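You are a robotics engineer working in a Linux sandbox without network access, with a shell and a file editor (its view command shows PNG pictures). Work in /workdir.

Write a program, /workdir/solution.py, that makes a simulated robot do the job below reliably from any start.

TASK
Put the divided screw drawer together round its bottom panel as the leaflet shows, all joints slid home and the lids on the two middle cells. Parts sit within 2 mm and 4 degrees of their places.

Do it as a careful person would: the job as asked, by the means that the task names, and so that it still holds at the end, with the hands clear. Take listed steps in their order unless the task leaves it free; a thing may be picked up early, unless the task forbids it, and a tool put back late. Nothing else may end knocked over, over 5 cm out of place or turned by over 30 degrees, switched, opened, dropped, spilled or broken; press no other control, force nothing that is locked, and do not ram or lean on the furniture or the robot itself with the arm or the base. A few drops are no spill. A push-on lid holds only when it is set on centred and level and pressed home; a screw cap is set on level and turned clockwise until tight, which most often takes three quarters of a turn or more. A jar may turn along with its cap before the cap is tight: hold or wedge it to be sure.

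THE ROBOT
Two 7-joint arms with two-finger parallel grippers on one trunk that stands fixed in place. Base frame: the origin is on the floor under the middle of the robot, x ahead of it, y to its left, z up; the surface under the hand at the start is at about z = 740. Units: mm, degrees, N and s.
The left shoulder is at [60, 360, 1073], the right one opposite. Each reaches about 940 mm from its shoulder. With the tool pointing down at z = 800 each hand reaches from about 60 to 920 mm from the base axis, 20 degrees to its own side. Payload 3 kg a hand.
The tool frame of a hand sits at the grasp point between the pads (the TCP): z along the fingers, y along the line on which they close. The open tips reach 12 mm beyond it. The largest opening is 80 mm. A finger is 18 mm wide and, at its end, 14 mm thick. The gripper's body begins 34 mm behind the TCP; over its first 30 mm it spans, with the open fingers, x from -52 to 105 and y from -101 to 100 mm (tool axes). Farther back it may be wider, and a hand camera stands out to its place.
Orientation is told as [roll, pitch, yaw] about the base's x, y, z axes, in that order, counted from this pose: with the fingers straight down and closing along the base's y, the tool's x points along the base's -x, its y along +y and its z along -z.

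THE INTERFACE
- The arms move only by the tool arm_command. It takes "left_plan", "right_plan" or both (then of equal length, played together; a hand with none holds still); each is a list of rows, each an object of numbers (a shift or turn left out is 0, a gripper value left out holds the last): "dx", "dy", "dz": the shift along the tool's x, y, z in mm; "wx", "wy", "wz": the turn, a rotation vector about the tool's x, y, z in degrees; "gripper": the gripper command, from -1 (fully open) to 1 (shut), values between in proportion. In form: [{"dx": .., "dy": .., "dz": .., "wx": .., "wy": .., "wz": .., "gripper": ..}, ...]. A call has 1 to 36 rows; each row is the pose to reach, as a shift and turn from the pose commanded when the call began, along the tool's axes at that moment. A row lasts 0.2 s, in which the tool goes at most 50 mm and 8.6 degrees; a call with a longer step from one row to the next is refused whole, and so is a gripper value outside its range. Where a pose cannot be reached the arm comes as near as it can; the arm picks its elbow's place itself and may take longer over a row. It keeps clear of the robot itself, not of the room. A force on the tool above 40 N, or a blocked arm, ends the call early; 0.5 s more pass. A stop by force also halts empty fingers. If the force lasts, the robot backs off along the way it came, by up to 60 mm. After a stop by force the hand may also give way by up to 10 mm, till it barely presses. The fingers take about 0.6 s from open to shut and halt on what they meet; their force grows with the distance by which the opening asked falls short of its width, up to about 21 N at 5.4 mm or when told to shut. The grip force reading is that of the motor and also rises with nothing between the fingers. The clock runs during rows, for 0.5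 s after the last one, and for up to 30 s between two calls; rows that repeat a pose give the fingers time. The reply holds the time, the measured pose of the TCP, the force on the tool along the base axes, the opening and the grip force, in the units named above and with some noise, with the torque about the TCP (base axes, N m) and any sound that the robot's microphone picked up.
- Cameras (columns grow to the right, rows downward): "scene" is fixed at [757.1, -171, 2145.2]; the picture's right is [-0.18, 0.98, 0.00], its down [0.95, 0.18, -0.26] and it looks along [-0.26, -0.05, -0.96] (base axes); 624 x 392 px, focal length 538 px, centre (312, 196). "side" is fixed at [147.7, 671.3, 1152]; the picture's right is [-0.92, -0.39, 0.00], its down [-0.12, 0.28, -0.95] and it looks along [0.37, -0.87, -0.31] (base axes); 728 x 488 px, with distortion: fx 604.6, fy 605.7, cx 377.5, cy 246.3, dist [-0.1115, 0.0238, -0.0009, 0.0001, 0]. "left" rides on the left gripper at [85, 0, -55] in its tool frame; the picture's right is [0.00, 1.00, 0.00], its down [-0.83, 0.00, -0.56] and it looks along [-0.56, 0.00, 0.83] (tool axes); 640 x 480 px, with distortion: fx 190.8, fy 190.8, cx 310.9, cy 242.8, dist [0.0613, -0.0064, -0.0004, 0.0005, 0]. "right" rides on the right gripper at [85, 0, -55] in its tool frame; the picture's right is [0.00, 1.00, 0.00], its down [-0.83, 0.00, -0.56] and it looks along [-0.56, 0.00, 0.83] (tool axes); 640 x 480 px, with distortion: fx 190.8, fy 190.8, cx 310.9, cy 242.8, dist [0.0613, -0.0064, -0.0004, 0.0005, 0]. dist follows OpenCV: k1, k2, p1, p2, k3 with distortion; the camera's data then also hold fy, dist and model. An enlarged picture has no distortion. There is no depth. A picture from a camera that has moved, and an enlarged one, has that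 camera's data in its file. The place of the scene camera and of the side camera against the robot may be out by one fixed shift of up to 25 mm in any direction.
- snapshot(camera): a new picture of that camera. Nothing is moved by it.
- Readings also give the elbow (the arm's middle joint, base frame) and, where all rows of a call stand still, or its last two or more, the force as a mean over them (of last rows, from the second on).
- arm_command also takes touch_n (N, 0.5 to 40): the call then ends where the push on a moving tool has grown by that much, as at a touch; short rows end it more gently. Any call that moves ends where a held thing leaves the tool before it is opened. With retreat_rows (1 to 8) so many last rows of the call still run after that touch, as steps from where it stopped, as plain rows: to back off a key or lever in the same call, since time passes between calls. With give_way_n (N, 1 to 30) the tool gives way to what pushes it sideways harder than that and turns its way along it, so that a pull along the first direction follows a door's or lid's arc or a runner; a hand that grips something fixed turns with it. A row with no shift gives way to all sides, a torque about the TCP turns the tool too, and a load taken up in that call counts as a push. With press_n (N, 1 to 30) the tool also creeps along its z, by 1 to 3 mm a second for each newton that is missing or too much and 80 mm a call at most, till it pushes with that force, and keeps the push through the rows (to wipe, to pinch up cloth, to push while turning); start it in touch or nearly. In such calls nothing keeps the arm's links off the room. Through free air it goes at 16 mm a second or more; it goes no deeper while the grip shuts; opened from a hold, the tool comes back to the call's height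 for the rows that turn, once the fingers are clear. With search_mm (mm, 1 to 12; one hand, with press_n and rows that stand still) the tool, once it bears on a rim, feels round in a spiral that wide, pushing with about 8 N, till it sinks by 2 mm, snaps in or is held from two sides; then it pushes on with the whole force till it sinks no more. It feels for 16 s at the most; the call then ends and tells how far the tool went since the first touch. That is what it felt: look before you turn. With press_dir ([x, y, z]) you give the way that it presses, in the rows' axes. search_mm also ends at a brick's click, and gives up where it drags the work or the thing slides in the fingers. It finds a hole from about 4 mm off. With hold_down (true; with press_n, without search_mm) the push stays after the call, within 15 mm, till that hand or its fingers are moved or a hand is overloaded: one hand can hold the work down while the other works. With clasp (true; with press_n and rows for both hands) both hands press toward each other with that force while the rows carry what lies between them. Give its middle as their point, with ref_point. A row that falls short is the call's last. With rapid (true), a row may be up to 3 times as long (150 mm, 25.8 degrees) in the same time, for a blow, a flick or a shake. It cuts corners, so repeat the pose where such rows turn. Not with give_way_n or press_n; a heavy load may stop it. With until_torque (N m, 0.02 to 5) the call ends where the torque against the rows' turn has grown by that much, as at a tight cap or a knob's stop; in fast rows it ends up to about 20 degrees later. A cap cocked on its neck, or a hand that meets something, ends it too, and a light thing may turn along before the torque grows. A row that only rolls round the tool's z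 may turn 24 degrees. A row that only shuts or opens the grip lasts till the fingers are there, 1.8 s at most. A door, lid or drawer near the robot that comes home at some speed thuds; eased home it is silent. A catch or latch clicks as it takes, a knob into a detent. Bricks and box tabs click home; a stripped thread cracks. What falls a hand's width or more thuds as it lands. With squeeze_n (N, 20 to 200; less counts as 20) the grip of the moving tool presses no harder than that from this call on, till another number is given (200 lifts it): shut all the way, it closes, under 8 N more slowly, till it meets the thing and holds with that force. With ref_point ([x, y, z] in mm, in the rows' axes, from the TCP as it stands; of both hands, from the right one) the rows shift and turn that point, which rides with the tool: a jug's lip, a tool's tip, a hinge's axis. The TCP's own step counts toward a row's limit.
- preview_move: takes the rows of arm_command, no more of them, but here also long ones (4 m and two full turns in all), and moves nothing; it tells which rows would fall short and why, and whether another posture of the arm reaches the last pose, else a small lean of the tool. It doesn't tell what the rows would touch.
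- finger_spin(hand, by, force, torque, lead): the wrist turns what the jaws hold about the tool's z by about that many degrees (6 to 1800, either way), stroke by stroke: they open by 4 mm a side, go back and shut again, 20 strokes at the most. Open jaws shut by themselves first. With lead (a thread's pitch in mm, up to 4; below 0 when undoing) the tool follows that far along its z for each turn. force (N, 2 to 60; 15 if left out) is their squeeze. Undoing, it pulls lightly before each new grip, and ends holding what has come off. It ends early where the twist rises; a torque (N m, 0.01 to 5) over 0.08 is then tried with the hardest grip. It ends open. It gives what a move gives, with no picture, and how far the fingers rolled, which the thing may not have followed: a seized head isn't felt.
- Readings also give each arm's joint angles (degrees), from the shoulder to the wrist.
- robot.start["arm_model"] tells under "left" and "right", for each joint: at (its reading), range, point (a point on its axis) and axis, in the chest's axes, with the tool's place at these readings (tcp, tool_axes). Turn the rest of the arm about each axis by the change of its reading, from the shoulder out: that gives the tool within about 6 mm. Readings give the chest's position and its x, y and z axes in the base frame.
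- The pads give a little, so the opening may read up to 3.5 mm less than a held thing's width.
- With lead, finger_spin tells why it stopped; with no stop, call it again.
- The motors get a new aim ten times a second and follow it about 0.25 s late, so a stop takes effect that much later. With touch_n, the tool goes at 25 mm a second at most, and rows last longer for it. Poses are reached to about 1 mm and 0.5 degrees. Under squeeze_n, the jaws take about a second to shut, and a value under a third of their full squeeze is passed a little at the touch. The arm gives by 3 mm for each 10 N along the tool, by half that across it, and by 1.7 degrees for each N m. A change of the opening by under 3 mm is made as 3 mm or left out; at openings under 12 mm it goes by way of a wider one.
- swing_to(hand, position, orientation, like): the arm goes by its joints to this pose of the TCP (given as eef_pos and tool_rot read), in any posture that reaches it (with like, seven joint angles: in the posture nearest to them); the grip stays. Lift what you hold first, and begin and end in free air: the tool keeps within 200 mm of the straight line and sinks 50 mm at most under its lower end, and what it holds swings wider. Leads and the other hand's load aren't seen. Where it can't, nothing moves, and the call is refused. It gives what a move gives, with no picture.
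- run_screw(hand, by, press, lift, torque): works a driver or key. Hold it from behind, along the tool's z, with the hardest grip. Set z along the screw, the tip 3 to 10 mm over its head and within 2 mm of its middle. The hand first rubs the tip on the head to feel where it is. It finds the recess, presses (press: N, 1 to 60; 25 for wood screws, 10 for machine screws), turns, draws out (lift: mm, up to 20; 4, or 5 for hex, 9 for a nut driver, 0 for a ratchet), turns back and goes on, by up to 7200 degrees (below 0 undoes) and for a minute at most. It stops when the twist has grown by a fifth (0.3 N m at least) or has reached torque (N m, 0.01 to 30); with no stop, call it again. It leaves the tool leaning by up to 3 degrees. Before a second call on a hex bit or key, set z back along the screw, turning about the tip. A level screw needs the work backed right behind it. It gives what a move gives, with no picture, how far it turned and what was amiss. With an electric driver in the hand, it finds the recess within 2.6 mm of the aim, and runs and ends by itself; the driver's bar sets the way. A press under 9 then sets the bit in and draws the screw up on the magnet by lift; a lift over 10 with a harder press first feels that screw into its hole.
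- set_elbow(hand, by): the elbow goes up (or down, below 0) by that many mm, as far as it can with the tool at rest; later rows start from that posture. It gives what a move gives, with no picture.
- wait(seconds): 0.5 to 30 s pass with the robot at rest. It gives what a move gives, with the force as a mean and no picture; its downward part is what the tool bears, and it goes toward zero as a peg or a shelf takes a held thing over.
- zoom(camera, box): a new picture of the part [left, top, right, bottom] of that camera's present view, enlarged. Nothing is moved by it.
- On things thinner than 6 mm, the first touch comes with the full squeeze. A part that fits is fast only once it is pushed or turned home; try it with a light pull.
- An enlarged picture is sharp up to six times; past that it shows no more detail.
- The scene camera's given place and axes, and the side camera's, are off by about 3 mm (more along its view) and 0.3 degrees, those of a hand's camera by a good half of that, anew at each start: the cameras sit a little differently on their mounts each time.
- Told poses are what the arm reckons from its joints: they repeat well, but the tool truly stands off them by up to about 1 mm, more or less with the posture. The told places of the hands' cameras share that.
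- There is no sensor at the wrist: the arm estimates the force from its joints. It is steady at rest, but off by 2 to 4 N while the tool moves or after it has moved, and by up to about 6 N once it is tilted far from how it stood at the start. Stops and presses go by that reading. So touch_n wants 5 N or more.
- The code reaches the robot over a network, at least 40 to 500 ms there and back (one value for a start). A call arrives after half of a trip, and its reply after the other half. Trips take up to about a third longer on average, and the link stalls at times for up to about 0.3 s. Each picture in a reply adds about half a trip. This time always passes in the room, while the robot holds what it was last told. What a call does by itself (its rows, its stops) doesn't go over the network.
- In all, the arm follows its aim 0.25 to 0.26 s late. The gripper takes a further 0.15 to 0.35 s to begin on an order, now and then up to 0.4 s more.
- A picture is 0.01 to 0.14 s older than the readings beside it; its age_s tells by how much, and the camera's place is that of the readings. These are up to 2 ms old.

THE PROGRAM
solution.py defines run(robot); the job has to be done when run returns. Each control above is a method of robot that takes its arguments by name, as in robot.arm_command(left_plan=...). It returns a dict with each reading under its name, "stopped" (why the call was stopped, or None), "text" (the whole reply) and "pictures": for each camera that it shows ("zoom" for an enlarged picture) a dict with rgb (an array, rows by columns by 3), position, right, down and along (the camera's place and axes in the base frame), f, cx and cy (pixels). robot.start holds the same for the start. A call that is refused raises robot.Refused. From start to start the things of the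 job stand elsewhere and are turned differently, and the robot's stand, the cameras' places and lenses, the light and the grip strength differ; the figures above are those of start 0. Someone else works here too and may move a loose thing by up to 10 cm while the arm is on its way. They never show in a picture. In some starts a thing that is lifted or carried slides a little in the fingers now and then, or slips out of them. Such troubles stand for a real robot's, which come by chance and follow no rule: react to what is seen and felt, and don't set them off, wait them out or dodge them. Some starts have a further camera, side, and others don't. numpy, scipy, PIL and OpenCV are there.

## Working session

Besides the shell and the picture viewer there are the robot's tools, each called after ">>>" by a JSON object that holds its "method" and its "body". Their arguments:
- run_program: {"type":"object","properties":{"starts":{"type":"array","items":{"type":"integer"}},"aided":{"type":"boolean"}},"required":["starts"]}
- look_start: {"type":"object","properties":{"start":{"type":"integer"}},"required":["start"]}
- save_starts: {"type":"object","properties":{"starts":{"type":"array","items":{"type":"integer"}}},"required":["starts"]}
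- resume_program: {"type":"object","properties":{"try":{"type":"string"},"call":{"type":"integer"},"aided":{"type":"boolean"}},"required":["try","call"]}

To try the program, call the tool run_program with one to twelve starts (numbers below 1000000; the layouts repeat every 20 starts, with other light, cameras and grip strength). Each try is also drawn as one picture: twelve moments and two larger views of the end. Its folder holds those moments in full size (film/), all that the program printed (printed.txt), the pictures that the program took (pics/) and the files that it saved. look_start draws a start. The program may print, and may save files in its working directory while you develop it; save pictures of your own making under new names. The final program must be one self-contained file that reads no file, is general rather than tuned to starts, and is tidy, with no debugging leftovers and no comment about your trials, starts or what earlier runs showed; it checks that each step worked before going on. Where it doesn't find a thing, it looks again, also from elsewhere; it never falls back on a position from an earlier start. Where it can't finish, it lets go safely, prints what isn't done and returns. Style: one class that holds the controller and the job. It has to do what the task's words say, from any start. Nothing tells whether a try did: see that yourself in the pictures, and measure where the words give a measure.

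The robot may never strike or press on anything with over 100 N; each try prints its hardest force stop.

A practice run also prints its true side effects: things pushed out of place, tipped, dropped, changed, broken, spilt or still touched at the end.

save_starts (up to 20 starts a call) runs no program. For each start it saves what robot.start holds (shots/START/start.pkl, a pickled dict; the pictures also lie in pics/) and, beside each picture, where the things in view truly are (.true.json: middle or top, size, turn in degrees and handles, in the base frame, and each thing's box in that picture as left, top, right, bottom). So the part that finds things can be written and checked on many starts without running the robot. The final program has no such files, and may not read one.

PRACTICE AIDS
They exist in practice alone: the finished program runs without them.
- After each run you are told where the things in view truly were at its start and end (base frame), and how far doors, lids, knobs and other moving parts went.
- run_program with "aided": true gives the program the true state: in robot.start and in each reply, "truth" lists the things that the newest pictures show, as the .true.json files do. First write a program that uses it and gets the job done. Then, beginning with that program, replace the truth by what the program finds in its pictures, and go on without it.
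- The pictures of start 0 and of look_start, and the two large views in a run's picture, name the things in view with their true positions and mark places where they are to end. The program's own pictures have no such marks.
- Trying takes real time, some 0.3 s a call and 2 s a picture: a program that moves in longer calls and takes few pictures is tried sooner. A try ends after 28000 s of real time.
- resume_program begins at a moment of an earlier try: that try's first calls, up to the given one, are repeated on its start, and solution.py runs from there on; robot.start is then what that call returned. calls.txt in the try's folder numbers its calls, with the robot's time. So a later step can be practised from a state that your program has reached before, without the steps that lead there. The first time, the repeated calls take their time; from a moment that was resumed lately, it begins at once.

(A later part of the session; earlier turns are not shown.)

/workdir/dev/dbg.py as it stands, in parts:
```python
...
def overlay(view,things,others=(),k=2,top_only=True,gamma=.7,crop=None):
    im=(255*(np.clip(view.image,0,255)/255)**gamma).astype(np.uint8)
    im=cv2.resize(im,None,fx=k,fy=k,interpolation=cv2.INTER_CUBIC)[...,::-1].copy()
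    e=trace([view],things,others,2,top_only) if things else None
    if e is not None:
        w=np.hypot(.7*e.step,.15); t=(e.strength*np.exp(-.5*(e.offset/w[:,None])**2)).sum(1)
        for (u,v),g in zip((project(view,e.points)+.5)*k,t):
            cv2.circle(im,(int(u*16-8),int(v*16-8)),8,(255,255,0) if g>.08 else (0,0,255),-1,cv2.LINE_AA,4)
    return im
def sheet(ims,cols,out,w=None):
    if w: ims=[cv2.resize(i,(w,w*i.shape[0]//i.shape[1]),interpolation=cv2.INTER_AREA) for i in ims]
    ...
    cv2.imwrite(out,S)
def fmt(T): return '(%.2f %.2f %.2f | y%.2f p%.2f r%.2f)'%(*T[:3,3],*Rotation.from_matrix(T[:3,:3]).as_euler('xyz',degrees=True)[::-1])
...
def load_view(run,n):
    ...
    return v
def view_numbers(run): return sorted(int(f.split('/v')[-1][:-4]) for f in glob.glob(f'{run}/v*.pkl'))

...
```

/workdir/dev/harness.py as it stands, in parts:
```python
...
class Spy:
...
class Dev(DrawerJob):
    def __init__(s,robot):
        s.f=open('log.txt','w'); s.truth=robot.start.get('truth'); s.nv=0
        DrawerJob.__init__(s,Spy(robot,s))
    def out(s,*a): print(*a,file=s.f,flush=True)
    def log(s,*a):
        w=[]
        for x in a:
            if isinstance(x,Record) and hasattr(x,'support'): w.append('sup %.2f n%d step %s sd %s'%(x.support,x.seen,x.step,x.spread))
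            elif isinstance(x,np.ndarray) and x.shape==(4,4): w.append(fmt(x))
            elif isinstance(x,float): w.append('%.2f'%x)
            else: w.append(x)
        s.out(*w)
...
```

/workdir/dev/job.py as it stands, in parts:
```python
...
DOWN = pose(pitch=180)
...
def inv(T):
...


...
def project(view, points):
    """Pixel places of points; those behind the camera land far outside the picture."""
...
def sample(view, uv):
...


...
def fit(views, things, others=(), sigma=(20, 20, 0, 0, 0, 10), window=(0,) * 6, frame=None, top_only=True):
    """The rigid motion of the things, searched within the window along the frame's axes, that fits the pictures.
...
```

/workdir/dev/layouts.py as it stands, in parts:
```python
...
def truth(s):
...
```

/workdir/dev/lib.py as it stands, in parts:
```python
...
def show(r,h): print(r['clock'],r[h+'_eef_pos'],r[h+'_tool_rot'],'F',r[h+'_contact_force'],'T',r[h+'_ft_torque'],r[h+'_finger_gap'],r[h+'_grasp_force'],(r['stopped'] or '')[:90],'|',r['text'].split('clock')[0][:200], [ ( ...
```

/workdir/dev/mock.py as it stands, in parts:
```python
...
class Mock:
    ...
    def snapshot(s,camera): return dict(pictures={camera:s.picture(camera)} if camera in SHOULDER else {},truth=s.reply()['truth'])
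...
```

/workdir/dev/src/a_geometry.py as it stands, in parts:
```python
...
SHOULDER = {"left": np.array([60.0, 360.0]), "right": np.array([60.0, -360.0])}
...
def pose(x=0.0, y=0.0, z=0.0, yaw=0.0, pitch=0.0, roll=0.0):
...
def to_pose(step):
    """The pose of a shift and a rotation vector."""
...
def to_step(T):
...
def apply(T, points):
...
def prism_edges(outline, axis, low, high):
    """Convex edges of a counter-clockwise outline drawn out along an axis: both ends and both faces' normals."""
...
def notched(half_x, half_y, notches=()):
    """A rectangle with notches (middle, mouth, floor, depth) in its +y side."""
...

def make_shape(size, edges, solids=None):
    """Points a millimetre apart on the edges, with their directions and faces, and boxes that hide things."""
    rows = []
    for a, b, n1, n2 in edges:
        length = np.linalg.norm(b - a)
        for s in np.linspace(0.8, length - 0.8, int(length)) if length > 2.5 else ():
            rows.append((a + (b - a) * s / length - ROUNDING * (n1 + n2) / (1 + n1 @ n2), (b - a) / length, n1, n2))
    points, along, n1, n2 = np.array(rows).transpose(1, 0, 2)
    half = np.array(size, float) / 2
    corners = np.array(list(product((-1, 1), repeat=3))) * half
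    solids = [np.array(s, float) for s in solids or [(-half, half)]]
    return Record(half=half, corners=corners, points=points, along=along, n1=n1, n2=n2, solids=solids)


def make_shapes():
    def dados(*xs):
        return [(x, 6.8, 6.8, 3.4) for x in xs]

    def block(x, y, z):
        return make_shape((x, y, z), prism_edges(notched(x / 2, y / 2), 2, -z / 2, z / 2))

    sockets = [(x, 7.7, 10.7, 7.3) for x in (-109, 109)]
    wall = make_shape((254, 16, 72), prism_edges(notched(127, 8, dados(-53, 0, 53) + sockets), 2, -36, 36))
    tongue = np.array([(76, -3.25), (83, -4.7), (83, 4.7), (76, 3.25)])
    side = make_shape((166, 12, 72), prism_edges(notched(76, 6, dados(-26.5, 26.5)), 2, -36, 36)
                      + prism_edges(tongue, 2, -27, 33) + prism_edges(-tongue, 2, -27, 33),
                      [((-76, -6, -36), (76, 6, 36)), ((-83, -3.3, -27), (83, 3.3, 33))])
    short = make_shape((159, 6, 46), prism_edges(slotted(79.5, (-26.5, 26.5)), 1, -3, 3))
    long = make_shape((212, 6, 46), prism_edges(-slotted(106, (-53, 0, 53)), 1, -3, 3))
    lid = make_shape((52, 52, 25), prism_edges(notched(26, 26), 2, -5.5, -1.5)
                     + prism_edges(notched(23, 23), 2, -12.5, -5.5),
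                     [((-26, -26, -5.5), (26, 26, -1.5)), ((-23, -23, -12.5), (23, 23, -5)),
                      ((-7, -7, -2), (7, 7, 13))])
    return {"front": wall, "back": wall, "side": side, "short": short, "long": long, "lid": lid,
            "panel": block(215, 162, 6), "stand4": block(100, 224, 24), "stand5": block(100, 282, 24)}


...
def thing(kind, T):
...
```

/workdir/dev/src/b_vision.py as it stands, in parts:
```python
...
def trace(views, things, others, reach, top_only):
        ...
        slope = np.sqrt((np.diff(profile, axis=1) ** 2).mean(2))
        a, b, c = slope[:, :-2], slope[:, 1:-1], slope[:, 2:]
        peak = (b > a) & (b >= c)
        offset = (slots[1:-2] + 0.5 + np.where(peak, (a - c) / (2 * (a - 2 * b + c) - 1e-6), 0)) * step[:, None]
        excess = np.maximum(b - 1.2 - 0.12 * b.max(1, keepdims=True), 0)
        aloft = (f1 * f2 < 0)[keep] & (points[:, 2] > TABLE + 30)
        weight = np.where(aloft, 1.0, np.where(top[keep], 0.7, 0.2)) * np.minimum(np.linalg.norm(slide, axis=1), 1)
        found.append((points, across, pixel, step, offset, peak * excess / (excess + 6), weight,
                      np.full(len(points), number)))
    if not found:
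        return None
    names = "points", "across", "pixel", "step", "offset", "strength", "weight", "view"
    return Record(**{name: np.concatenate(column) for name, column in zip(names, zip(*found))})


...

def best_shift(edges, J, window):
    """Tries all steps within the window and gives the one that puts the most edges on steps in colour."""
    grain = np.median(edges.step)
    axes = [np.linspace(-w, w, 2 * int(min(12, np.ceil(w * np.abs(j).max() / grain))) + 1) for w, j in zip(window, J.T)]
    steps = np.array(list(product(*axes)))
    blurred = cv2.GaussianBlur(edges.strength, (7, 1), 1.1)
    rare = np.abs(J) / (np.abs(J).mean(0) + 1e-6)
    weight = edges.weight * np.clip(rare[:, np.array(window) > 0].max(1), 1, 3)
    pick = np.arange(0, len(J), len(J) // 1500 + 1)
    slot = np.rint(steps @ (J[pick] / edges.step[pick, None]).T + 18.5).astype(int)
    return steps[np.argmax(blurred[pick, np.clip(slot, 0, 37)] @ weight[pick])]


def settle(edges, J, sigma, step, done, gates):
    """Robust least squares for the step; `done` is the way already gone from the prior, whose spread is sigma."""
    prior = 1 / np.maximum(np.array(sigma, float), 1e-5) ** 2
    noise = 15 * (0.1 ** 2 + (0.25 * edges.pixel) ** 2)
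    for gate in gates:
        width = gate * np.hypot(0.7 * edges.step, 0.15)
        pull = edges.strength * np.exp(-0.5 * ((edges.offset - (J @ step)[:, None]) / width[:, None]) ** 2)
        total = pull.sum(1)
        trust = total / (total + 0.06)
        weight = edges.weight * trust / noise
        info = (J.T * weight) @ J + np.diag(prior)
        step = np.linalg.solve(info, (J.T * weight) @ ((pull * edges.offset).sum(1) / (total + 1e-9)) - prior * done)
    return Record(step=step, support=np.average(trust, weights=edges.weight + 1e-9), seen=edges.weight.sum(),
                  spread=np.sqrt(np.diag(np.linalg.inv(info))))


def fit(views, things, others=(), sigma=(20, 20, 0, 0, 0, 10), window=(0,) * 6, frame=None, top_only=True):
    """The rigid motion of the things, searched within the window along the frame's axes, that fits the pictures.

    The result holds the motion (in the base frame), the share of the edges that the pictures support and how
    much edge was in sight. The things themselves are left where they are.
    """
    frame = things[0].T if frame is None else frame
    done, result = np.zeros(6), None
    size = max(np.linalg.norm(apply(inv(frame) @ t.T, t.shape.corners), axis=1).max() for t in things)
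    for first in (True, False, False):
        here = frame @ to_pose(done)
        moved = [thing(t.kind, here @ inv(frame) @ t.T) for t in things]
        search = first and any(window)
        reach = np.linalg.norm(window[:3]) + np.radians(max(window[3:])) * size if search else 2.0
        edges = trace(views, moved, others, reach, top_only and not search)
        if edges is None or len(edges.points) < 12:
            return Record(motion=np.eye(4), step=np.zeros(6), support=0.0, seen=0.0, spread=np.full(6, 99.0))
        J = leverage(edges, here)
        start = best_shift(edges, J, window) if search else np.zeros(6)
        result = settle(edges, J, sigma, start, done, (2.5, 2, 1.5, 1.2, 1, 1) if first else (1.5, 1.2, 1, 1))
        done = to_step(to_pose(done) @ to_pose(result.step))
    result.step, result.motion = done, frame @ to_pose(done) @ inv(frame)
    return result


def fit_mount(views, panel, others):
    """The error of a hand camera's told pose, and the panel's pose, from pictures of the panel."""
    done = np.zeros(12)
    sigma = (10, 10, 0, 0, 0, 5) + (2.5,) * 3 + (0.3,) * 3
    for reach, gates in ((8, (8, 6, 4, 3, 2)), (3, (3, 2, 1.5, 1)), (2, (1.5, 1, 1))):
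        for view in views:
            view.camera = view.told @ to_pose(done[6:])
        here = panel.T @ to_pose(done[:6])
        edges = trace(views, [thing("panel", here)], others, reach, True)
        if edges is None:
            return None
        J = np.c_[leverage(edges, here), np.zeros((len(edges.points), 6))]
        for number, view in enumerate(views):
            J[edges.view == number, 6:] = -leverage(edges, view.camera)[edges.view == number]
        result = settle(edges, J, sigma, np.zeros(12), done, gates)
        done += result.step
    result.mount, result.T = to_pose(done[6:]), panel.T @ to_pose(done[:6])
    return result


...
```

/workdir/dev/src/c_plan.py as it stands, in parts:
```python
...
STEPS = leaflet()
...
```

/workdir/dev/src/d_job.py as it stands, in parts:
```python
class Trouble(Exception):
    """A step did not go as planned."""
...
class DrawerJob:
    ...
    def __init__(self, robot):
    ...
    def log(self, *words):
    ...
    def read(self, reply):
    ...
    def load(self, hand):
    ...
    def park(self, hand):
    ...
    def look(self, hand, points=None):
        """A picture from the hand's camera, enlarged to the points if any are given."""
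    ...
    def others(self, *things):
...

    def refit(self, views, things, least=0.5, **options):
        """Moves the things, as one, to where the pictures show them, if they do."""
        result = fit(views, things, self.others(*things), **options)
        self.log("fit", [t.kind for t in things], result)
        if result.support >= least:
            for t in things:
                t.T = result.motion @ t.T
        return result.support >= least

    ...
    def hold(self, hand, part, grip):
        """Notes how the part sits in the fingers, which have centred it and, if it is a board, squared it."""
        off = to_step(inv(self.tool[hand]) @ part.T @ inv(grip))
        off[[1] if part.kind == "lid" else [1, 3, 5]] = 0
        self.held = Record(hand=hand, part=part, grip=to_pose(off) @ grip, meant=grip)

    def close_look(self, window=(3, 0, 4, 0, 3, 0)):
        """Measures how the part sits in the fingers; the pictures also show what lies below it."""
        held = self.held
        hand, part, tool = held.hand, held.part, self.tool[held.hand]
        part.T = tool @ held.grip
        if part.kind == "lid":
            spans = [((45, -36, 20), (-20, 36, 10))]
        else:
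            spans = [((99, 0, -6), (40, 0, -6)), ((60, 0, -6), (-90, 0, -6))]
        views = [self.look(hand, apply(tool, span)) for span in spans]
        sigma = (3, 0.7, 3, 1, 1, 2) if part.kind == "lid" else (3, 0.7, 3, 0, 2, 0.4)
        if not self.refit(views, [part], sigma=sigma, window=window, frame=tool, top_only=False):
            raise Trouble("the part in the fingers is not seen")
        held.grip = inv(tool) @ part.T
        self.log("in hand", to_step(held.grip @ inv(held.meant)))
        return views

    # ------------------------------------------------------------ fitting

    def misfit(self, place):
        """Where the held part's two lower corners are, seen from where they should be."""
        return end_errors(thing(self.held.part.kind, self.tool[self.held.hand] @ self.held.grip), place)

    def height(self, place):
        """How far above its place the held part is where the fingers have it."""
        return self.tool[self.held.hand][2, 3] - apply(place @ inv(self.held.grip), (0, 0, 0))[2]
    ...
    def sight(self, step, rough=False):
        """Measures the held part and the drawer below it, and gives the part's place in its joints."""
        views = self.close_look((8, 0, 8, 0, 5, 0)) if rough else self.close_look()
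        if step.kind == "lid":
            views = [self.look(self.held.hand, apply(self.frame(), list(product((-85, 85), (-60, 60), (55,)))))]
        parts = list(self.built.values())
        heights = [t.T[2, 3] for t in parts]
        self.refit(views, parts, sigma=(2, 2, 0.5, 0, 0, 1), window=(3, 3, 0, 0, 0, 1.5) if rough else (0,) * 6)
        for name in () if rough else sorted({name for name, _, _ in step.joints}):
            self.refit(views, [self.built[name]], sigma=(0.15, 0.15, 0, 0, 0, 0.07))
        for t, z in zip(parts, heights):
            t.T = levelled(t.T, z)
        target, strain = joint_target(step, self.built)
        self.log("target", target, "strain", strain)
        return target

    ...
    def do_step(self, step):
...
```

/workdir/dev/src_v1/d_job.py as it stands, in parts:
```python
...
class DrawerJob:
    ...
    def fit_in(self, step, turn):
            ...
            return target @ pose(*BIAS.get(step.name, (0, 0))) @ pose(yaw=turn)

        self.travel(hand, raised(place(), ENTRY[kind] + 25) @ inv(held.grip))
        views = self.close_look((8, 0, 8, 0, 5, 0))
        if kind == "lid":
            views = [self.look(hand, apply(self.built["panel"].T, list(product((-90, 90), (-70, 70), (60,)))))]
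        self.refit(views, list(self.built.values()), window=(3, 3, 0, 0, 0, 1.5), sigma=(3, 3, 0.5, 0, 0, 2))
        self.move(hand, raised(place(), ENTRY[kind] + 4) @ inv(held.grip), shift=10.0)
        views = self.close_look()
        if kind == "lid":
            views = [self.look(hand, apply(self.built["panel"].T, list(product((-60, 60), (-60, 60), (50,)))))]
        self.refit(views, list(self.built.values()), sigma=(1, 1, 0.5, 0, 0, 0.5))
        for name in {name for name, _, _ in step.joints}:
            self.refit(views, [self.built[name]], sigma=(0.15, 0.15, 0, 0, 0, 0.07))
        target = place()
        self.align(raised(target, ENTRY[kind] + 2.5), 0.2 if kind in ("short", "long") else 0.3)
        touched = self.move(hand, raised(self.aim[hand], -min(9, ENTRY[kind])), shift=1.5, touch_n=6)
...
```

```bash
cd /workdir/dev; tail -8 ../runs/018_start5/log.txt | cut -c1-200; cat > t9.py <<'E'
from dbg import *
v=load_view('../runs/018_start5',352)
lids=[t for t in v.things if t.kind=='lid']; lid=min(lids,key=lambda t:np.linalg.norm(t.T[:2,3]-v.tool[:2,3])); print(fmt(lid.T),fmt(v.tool@DOWN),v.f)
print([t for t in v.truth if 'lid' in t['name']])
r=fit([v],[lid],window=(5,5,0,0,0,2.5)); print(r.support,r.seen,r.step)
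sheet([overlay(v,[],k=1.5),overlay(v,[thing('lid',r.motion@lid.T)],k=1.5,top_only=False)],2,'/workdir/pics/a.png')
E
python t9.py
```

```text
===== lid 1
   #350 arm_c r t507 [359.3, -99.0, 915.2] [-0.1, 28.2, 102.9] F [-3.1, -0.1, 1.3] T [-0.04, -0.35, 0.15] g 29.0    
miss [ 0.15 -0.29 -0.14  0.05  0.2   0.09]
   #351 arm_c r t508 [359.0, -98.9, 892.0] [-0.1, 28.2, 102.7] F [-0.9, 0.6, 0.5] T [-0.12, -0.3, 0.17] g 29.0    
miss [ 0.01 -0.02 -0.22 -0.04  0.2   0.26]
   #352 view right f1150
fit ['lid'] sup 0.47 n145 step [-1.54  0.38 -0.   -0.   -0.    0.89] sd [0.07 0.08 0.   0.   0.   0.2 ]
TROUBLE the part is not where it was
(359.00 -99.00 752.00 | y13.00 p0.00 r0.00) (359.00 -98.90 892.00 | y102.70 p28.20 r-0.10) 1150.2
[{'name': 'walnut cell lid', 'centre': [359.0, -99.0, 752.0], 'size': [52.0, 52.0, 25.0], 'yaw': 13.0, 'tilt': 0, 'foot_top_z': [740.0, 765.0]}, {'name': 'walnut cell lid', 'centre': [356.0, -355.0, 752.0], 'size': [52.0, 52.0, 25.0], 'yaw': 93.0, 'tilt': 0, 'foot_top_z': [740.0, 765.0]}]
0.4730466393919315 145.6 [-1.54  0.38 -0.   -0.   -0.    0.89]
```

View /workdir/pics/a.png

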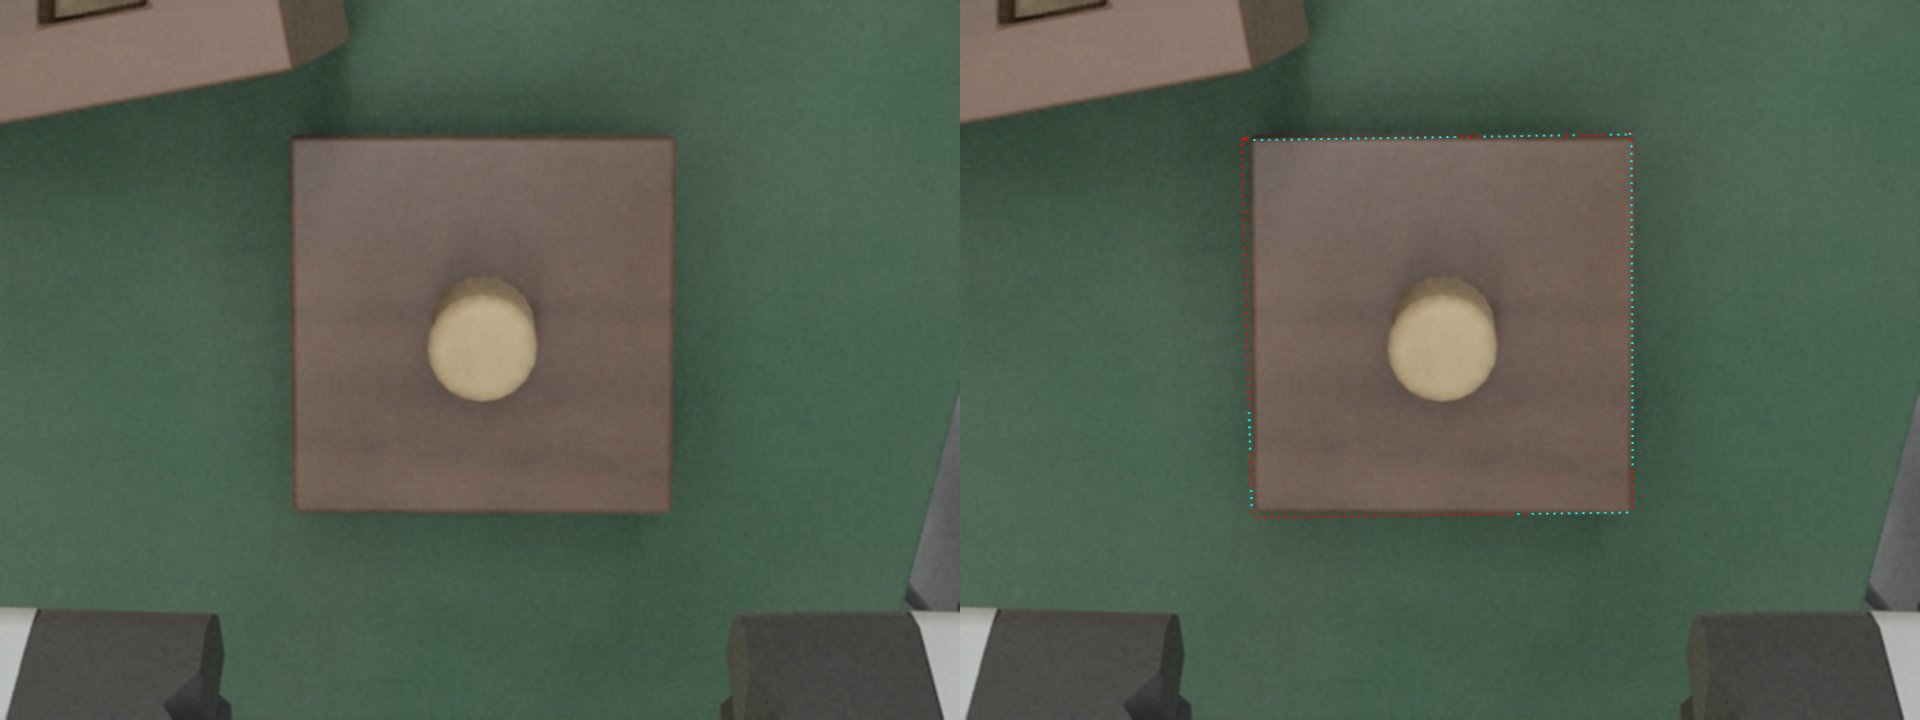

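```bash
cd /workdir/dev; cat > t10.py <<'E'
from dbg import *
v=load_view('../runs/018_start5',352)
print(v.camera[:3,3], to_step(inv(v.told)@v.camera))
T=pose(357.9,-98.9,751,13)
g=np.arange(-32,32,.1); X,Y=np.meshgrid(g,g)
for z in (0,):
    im=sample(v,project(v,apply(T,np.dstack([X,Y,0*X+z]))))
    for prof in (im[420:500].mean(0),im[140:220].mean(0),im[:,420:500].mean(1),im[:,140:220].mean(1)):
        s=np.sqrt((np.diff(prof,axis=0)**2).mean(1)); pk=[i for i in range(1,len(s)-1) if s[i]>s[i-1] and s[i]>=s[i+1] and s[i]>.8]
        print([(round(g[i]+.05,2),round(float(s[i]),1)) for i in pk])
im=sample(v,project(v,apply(T,np.dstack([X,Y,0*X+14]))))
for prof in (im[310:330].mean(0),im[:,310:330].mean(1)):
        s=np.sqrt((np.diff(prof,axis=0)**2).mean(1)); pk=[i for i in range(1,len(s)-1) if s[i]>s[i-1] and s[i]>=s[i+1] and s[i]>1.5]
        print([(round(g[i]+.05,2),round(float(s[i]),1)) for i in pk])
E
python t10.py | sed 's/np.float64//g'; ls ../runs/009_start2[0-5]/pics | head -60 | tr '\n' ' '; ls ../pics | tr '\n' ' '
```

```text
[ 367.29 -145.59  978.96] [ 0.99  1.22  3.29 -0.11 -0.04 -0.31]
[((-26.65), 3.3), ((-26.45), 3.6), ((-26.25), 3.3), ((-26.05), 2.6), ((24.25), 4.8), ((24.85), 2.7)]
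[((-26.25), 3.1), ((-26.05), 2.8), ((24.15), 5.8), ((24.35), 5.0), ((24.55), 3.7), ((24.75), 2.5), ((24.95), 2.0)]
[((-26.45), 1.4), ((-26.25), 1.9), ((-25.65), 6.7), ((-25.45), 7.5), ((-25.25), 5.5), ((24.95), 4.6), ((25.15), 4.0), ((25.35), 2.9), ((25.55), 2.0), ((25.75), 1.1)]
[((-26.35), 2.1), ((-26.05), 1.9), ((-25.45), 6.3), ((24.85), 3.3), ((25.15), 3.5), ((25.35), 4.0), ((25.55), 3.3), ((25.75), 1.9)]
[((-25.15), 2.7), ((-24.95), 3.8), ((-24.75), 4.1), ((-24.55), 3.5), ((-24.35), 2.6), ((-7.75), 11.9), ((-7.55), 10.5), ((-7.35), 5.3), ((-7.15), 3.2), ((-6.95), 2.7), ((-6.75), 2.3), ((4.55), 1.9), ((4.75), 2.4), ((4.95), 2.8), ((5.15), 3.4), ((5.35), 4.3), ((5.55), 5.8), ((5.75), 9.1), ((5.95), 9.1), ((22.55), 4.9), ((22.75), 5.3), ((22.95), 4.0), ((23.15), 3.1), ((23.35), 2.5)]
[((-27.05), 6.5), ((-26.85), 7.7), ((-26.65), 6.1), ((-9.45), 2.9), ((-7.15), 5.6), ((-6.95), 5.1), ((-6.75), 4.2), ((-6.55), 3.5), ((-6.35), 3.3), ((-6.15), 2.9), ((-5.95), 2.7), ((-5.75), 2.6), ((5.55), 2.9), ((5.75), 3.5), ((6.15), 10.6), ((6.35), 11.1), ((20.45), 4.8), ((20.65), 4.7), ((20.85), 4.0), ((21.05), 3.1), ((21.25), 1.6)]
../runs/009_start20/pics: 000_left.json 000_left.png 000_right.json 000_right.png 000_scene.json 000_scene.png 000_side.json 000_side.png 004_scene.json 004_scene.png 006_right.json 006_right.png 013_right.json 013_right.png 022_scene.json 022_scene.png 024_left.json 024_left.png 031_left.json 031_left.png 040_scene.json 040_scene.png 042_left.json 042_left.png 049_left.json 049_left.png 058_scene.json 058_scene.png 060_right.json 060_right.png 067_right.json 067_right.png 076_scene.json 076_scene.png 078_left.json 078_left.png 084_left.json 084_left.png 093_scene.json 093_scene.png 095_left.json 095_left.png 101_left.json 101_left.png 110_scene.json 110_scene.png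 112_right.json 112_right.png 118_right.json 118_right.png 126_scene.json 126_scene.png 128_right.json 128_right.png 134_right.json 134_right.png 142_scene.json 142_scene.png 144_right.json a.png b.png c.png leaf.png m1.png m2.png m3.png m4.png 
```

```bash
cd /workdir/dev; python layouts.py; python - <<'E'
from layouts import truth
for s in range(20):
    T=truth(s); g=lambda k:[t for t in T if k in t['name']]
    f=lambda t:'(%d,%d,%d)'%(*t['centre'][:2],t['yaw'])
    print(s,*[k+':'+''.join(f(t) for t in g(k)) for k in ('panel','four','five','lid','leaflet')], {t['name'] for t in T if not any(k in t['name'] for k in ('drawer','divider','stand','lid','leaflet'))} or '')
E
```

```text
0 panel:(503,-127,172) four:(530,-466,-106) five:(444,86,-71) lid:(317,-98,159)(347,-522,3) leaflet:(800,-253,-91) 
1 panel:(577,-205,127) four:(533,-590,-102) five:(470,80,-91) lid:(376,-195,13)(456,-393,-35) leaflet:(866,-161,-93) {'backer insert'}
2 panel:(545,-296,-161) four:(460,-484,-87) five:(523,138,-104) lid:(606,-124,-74)(291,-531,-124) leaflet:(812,-146,-93) 
3 panel:(765,-146,-172) four:(702,-527,-86) five:(665,106,-95) lid:(583,-129,4)(639,-336,-123) leaflet: 
4 panel:(501,-179,12) four:(511,-551,-59) five:(541,86,-85) lid:(306,-291,-140)(291,-456,-119) leaflet:(814,-318,-86) 
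5 panel:(539,-165,-157) four:(606,-524,-93) five:(483,113,-82) lid:(359,-99,13)(356,-355,93) leaflet:(836,-121,-87) 
6 panel:(489,31,-37) four: five:(485,293,-100) lid:(298,114,-84)(330,-183,-111) leaflet:(791,0,-87) {'hold-down arm'}
7 panel:(527,-54,97) four:(552,-380,-110) five:(531,209,-70) lid:(356,-90,-120)(340,-206,11) leaflet:(865,-175,-91) 
8 panel:(565,-103,142) four:(494,-448,-81) five:(542,145,-91) lid:(357,-61,-55)(354,-176,-118) leaflet:(836,-262,-96) 
9 panel:(527,-126,19) four:(430,-410,-80) five:(579,131,-74) lid:(343,-117,-133)(343,-209,108) leaflet:(828,-287,-86) {'backer insert'}
10 panel:(570,-152,96) four:(611,-341,-78) five:(612,157,-97) lid:(457,20,-129)(413,-217,146) leaflet:(886,-138,-93) 
11 panel:(555,-24,-35) four: five:(537,230,-104) lid:(361,-92,145)(370,-232,139) leaflet:(834,-45,-88) 
12 panel:(605,-177,-43) four:(463,-486,-58) five:(559,140,-97) lid:(497,13,80)(366,-186,-53) leaflet:(860,-227,-88) 
13 panel:(504,-189,-126) four:(443,-376,-99) five:(442,158,-108) lid:(360,10,-85)(280,-440,-4) leaflet:(802,8,-93) 
14 panel:(568,-148,146) four:(516,-425,-104) five:(536,77,-89) lid:(382,-231,119)(328,-350,-81) leaflet:(833,-168,-89) 
15 panel:(544,-266,-92) four:(590,-576,-119) five:(508,65,-108) lid:(350,-157,125)(398,-533,-13) leaflet:(839,-126,-87) 
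16 panel:(521,-192,45) four:(449,-485,-97) five:(518,131,-99) lid:(328,-154,-18)(332,-285,117) leaflet:(822,-88,-102) 
17 panel:(518,-162,-99) four:(392,-575,-119) five:(439,60,-81) lid:(283,-110,85)(431,-354,131) leaflet:(764,-123,-88) 
18 panel:(540,-143,-114) four:(559,-526,-96) five:(497,117,-86) lid:(342,-104,-86)(323,-421,103) leaflet:(802,-149,-89) {'backer insert'}
19 panel:(591,-64,98) four:(630,-381,-101) five:(584,172,-96) lid:(423,-165,-126)(410,-260,-155) leaflet:(903,-219,-89) {'hold-down arm'}
```

View /workdir/pics/a.png

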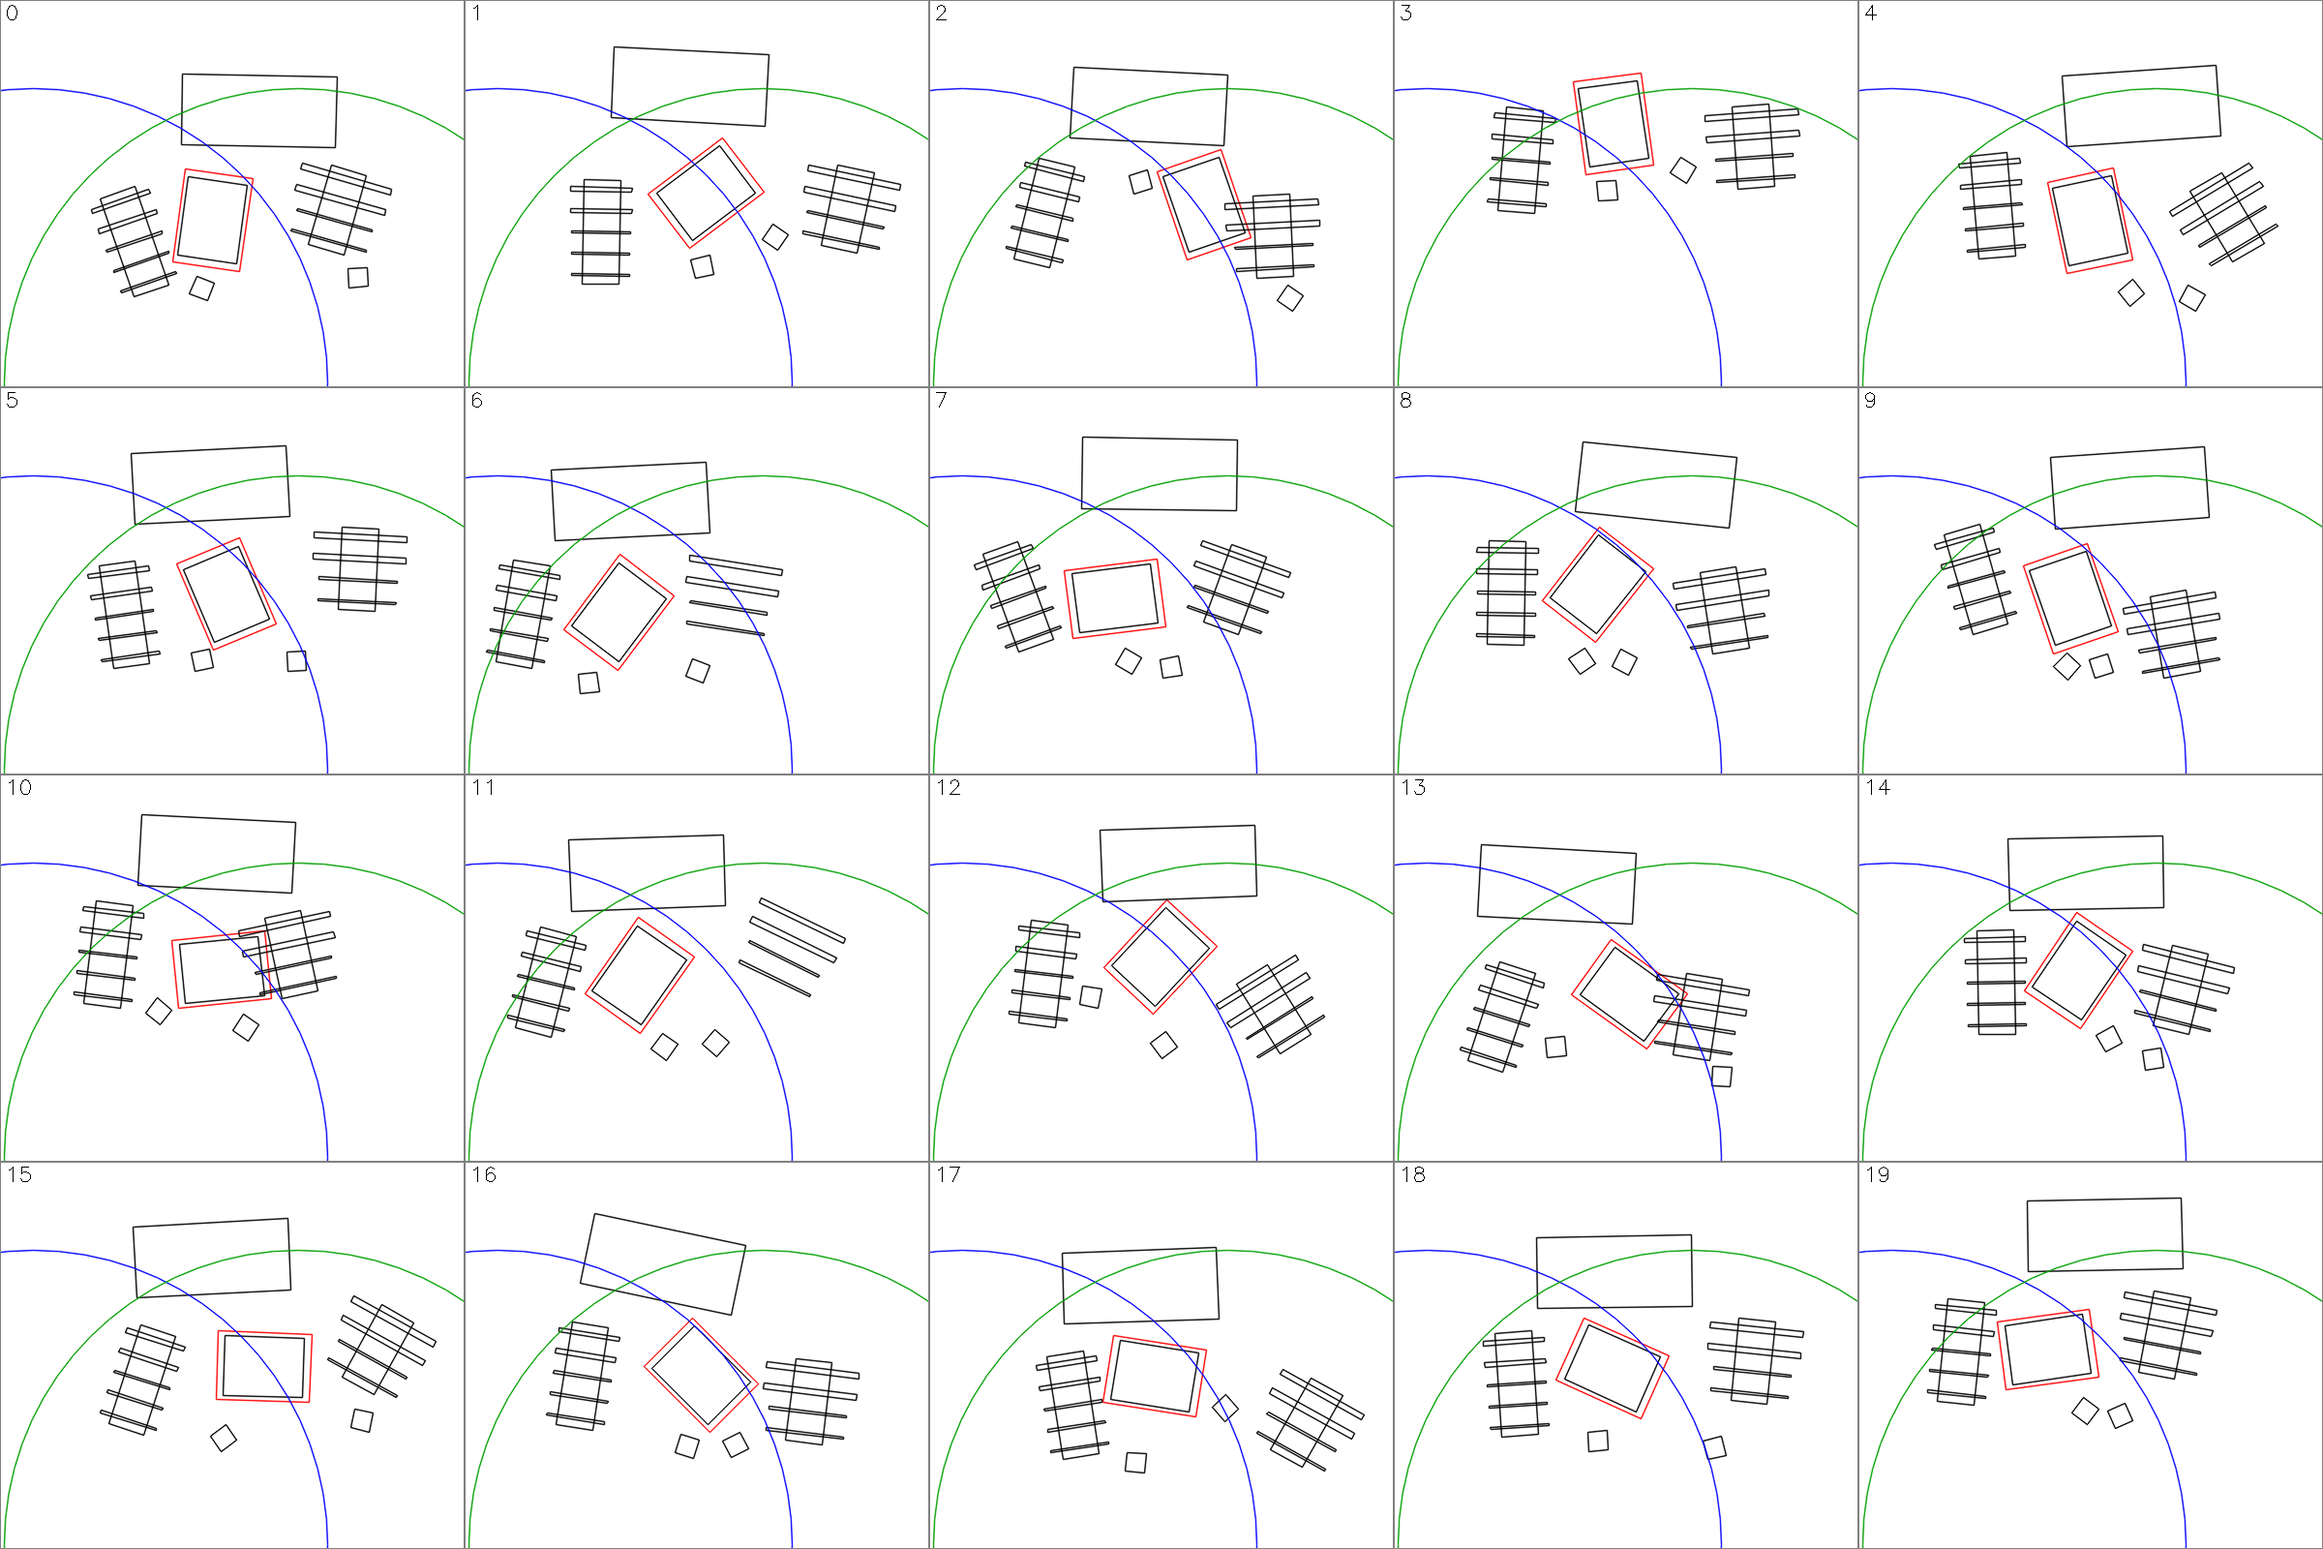

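```bash
cd /workdir/dev; python - <<'E'
import re
def sub(f,a,b,n=1):
    s=open(f).read(); assert s.count(a)>=1,(f,a); open(f,'w').write(s.replace(a,b) if n==0 else s.replace(a,b,n))
A,B,C,D=['src/'+n for n in ('a_geometry.py','b_vision.py','c_plan.py','d_job.py')]
sub(A,'''def make_shape(size, edges, solids=None):
    """Points a millimetre apart on the edges, with their directions and faces, and boxes that hide things."""''',
'''def make_shape(size, edges, solids=None, blur=0.15):
    """Points a millimetre apart on the edges, with their directions and faces, and boxes that hide things.
    The blur is how far from its edge a step in colour may show."""''')
sub(A,"n1=n1, n2=n2, solids=solids)","n1=n1, n2=n2, solids=solids, blur=blur)")
sub(A,'''    lid = make_shape((52, 52, 25), prism_edges(notched(26, 26), 2, -5.5, -1.5)
                     + prism_edges(notched(23, 23), 2, -12.5, -5.5),
                     [((-26, -26, -5.5), (26, 26, -1.5)), ((-23, -23, -12.5), (23, 23, -5)),
                      ((-7, -7, -2), (7, 7, 13))])''',
'''    knob = 7.1 * np.exp(2j * np.pi * np.arange(12) / 12)
    lid = make_shape((52, 52, 25), prism_edges(notched(25.7, 25.7), 2, -5.5, -1.5)
                     + prism_edges(notched(23, 23), 2, -12.5, -5.5)
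                     + prism_edges(np.c_[knob.real, knob.imag], 2, -1.5, 12.5)[1::3],
                     [((-25.7, -25.7, -5.5), (25.7, 25.7, -1.5)), ((-23, -23, -12.5), (23, 23, -5)),
                      ((-5, -5, -2), (5, 5, 12.5))], blur=0.35)''')
sub(B,'''weight,
                      np.full(len(points), number)))''','''weight,
                      np.hypot(0.7 * step, t.shape.blur), np.full(len(points), number)))''')
sub(B,'''"weight", "view"''','''"weight", "width", "view"''')
sub(B,'''        width = gate * np.hypot(0.7 * edges.step, 0.15)
        pull = edges.strength * np.exp(-0.5 * ((edges.offset - (J @ step)[:, None]) / width[:, None]) ** 2)''',
'''        pull = edges.strength * np.exp(-0.5 * ((edges.offset - (J @ step)[:, None]) / edges.width[:, None] / gate) ** 2)''')
sub(B,'''    return Record(step=step, support=np.average(trust, weights=edges.weight + 1e-9), seen=edges.weight.sum(),
                  spread=np.sqrt(np.diag(np.linalg.inv(info))))''',
'''    return Record(step=step, support=np.average(trust, weights=edges.weight + 1e-9), seen=edges.weight.sum(),
                  merit=np.average(trust, weights=edges.weight * rarity(J[:, :2], 5) + 1e-9),
                  spread=np.sqrt(np.diag(np.linalg.inv(info))))''')
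sub(B,'''def best_shift(edges, J, window):''','''def rarity(J, most):
    """More weight for the few edge points that tell of a direction of which the others tell nothing."""
    return np.clip((np.abs(J) / (np.abs(J).mean(0) + 1e-6)).max(1), 1, most)


def best_shift(edges, J, window):''')
sub(B,'''    rare = np.abs(J) / (np.abs(J).mean(0) + 1e-6)
    weight = edges.weight * np.clip(rare[:, np.array(window) > 0].max(1), 1, 3)
''','''    weight = edges.weight * rarity(J[:, np.array(window) > 0], 3)
''')
sub(B,"support=0.0, seen=0.0,","support=0.0, merit=0.0, seen=0.0,")
sub(B,'''def fit_mount(''','''def fit_from(starts, views, kind, others, **options):
    """The best of the fits of one thing that begin at each of several poses."""
    results = [fit(views, [thing(kind, T)], others, **options) for T in starts]
    for result, T in zip(results, starts):
        result.T = result.motion @ T
    return max(results, key=lambda result: result.merit)


def fit_mount(''')
s=open(D).read()
a=s.index("    def close_look("); b=s.index("    # ------------------------------------------------------------ fitting")
s=s[:a]+'''    def close_look(self):
        """Measures how the part sits in the fingers; the pictures also show what lies below it. A fit that is
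        worse than the last one means that the part has slid, and it is then searched for more widely."""
        held = self.held
        hand, part, tool = held.hand, held.part, self.tool[held.hand]
        if part.kind == "lid":
            spans, sigma = [((45, -36, 20), (-20, 36, 10))], (3, 1, 3, 1.5, 3, 3)
        else:
            spans, sigma = [((99, 0, -6), (40, 0, -6)), ((60, 0, -6), (-90, 0, -6))], (3, 0.7, 3, 0, 2, 0.4)
        views = [self.look(hand, apply(tool, span)) for span in spans]
        part.T = tool @ held.grip
        options = dict(kind=part.kind, others=self.near(part), frame=tool, top_only=False)
        result = fit_from([part.T], views, sigma=sigma, window=(3, 0, 4, 0, 3, 0), **options)
        self.log("fit", result)
        if result.merit < held.merit - 0.06:
            starts = [tool @ pose(x, 0, z, 0, pitch) @ held.grip
                      for x, z, pitch in product((-5, 0, 5), (-4, 1, 6, 11), (-6, 0, 6))]
            wider = fit_from(starts, views, sigma=np.multiply(sigma, (3, 1.5, 3, 1, 3, 1)),
                             window=(3, 1.5, 3, 0, 3, 0), **options)
            self.log("wider", wider)
            result = wider if wider.merit > result.merit + 0.02 else result
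        if result.support < 0.5:
            raise Trouble("the part in the fingers is not seen")
        part.T, held.grip, held.merit = result.T, inv(tool) @ result.T, result.merit
        self.log("in hand", to_step(held.grip @ inv(held.meant)))
        return views

'''+s[b:]
s=s.replace("views = self.close_look((8, 0, 8, 0, 5, 0)) if rough else self.close_look()","views = self.close_look()")
s=s.replace("grip=to_pose(off) @ grip, meant=grip)","grip=to_pose(off) @ grip, meant=grip, merit=1.0)")
s=s.replace('''    def refit(self''','''    def near(self, part):
        """The things that reach high enough and close enough to hide some of the part."""
        low = apply(part.T, part.shape.corners)[:, 2].min()
        return [t for t in self.others(part) if t.T[2, 3] + t.shape.half[2] > low + 3
                and np.linalg.norm((t.T - part.T)[:2, 3]) < 200]

    def refit(self''')
open(D,'w').write(s)
sub('dbg.py',"w=np.hypot(.7*e.step,.15);","w=e.width;")
sub('harness.py',"'sup %.2f n%d step %s sd %s'%(x.support,x.seen,x.step,x.spread)","'sup %.2f m%.2f n%d step %s sd %s'%(x.support,x.merit,x.seen,x.step,x.spread)")
s=open('harness.py').read()
s+='''
def restore(j,run,n,names):
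    """state of an earlier try at view n"""
    for k in [k for k in view_numbers(run) if k<=n]:
        d,things,tr,held=pickle.load(open(f'{run}/v{k:03d}.pkl','rb'))
        j.mount[d['hand']]=inv(d['told'])@d['camera']
    j.things=[thing(k,T) for k,T in things]; P=[t for t in j.things if t.kind=='panel'][0]; j.built={'panel':P}
    for st in STEPS[:names]:
        j.built[st.name]=min([t for t in j.things if t.kind==st.kind],key=lambda t:np.linalg.norm((t.T-P.T@st.place)[:3,3]))
'''
s=s.replace("        DrawerJob.__init__(s,Spy(robot,s))","""        if not all(h in robot.start.get('pictures',{}) for h in SHOULDER):
            robot.start['pictures']={h:robot.snapshot(camera=h)['pictures'][h] for h in SHOULDER}
        DrawerJob.__init__(s,Spy(robot,s))""")
open('harness.py','w').write(s)
E
./build.sh; python t9.py; grep -n "" ../runs/018_start5/calls.txt | sed -n '345,353p' | cut -c1-120; grep -h -A0 "backer\|hold-down" ../truth_all.txt | head -3 | cut -c1-200
cat > ../solution.py <<'E'
import sys; sys.path.insert(0,'/workdir/dev')
from harness import *
def run(robot):
    j=Dev(robot); restore(j,'/workdir/runs/018_start5',352,9)
    try:
        for step in STEPS[9:]: j.do_step(step)
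    except Trouble as e:
        print(step.name,e); j.log('TROUBLE',e); return
    j.park('left'); j.park('right')
E
```

```text
(359.00 -99.00 752.00 | y13.00 p0.00 r0.00) (359.00 -98.90 892.00 | y102.70 p28.20 r-0.10) 1150.2
[{'name': 'walnut cell lid', 'centre': [359.0, -99.0, 752.0], 'size': [52.0, 52.0, 25.0], 'yaw': 13.0, 'tilt': 0, 'foot_top_z': [740.0, 765.0]}, {'name': 'walnut cell lid', 'centre': [356.0, -355.0, 752.0], 'size': [52.0, 52.0, 25.0], 'yaw': 93.0, 'tilt': 0, 'foot_top_z': [740.0, 765.0]}]
0.8797635996460084 167.99999999999997 [-2.04  0.2  -0.   -0.    0.   -0.15]
345:345 498.6 s arm_command
346:346 498.7 s zoom
347:347 500.3 s arm_command
348:348 500.4 s zoom
349:349 504.0 s preview_move
350:350 507.1 s arm_command
351:351 508.1 s arm_command
352:352 508.3 s zoom
    backer insert [608.0, 605.0, 760.0] [56.0, 56.0, 12.0] -86.0 0
--
    hold-down arm [342.0, 798.0, 768.0] [109.0, 24.0, 32.0] -90.0 0
```

>>> {"method": "resume_program", "body": {"try": "018_start5", "call": 349, "aided": true}}

```text
start 5: the program ran to its end; ended at 618 s after 76 calls; force stops 0; side effects: none; picture: runs/019_start5/film.png
truly, at the start (base frame, mm): drawer bottom panel middle [539.0, -165.0, 743.0], turned -157.0 degrees; walnut drawer front middle [635.0, -526.0, 784.0], turned -93.0 degrees; drawer back middle [693.0, -529.0, 784.0], turned 87.0 degrees; dovetailed drawer side middle [541.0, 121.0, 784.0], turned 98.0 degrees; long divider middle [519.0, -519.0, 771.0], turned -93.0 degrees; walnut cell lid middle [359.0, -99.0, 752.0], turned 13.0 degrees; dovetailed drawer side middle [598.0, 129.0, 784.0], turned 98.0 degrees; long divider middle [577.0, -522.0, 771.0], turned -93.0 degrees; walnut cell lid middle [356.0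, -355.0, 752.0], turned 93.0 degrees; short divider middle [369.0, 96.0, 771.0], turned -82.0 degrees; short divider middle [426.0, 104.0, 771.0], turned -82.0 degrees; short divider middle [483.0, 113.0, 771.0], turned -82.0 degrees; five-slot stand middle [483.0, 113.0, 752.0], turned -82.0 degrees; screw drawer leaflet middle [836.0, -121.0, 873.0], turned -87.0 degrees; four-slot stand middle [606.0, -524.0, 752.0], turned -93.0 degrees
truly, at the end (base frame, mm): drawer bottom panel middle [539.0, -165.0, 743.0], turned -157.0 degrees; walnut drawer front middle [505.0, -88.0, 776.0], turned -157.0 degrees; drawer back middle [572.0, -244.0, 776.0], turned 23.0 degrees; dovetailed drawer side middle [639.0, -123.0, 776.0], turned 113.0 degrees; long divider middle [529.0, -142.0, 769.0], turned -157.0 degrees; walnut cell lid middle [564.0, -155.0, 797.0], turned 23.0 degrees; dovetailed drawer side middle [439.0, -210.0, 776.0], turned -67.0 degrees; long divider middle [550.0, -191.0, 769.0], turned -157.0 degrees; walnut cell lid middle [515.0, -177.0, 797.0], turned 113.0 degrees; short divider middle [588.0, -146.0, 769.0], turned -67.0 degrees; short divider middle [539.0, -167.0, 769.0], turned -67.0 degrees; short divider middle [491.0, -188.0, 769.0], turned -67.0 degrees; hold-down arm middle [392.0, 649.0, 768.0], turned -90.0 degrees; hold-down arm middle [464.0, 649.0, 768.0], turned -90.0 degrees; clamp board middle [500.0, 655.0, 747.0], turned -90.0 degrees; stop block middle [536.0, 685.0, 760.0], turned -90.0 degrees
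```

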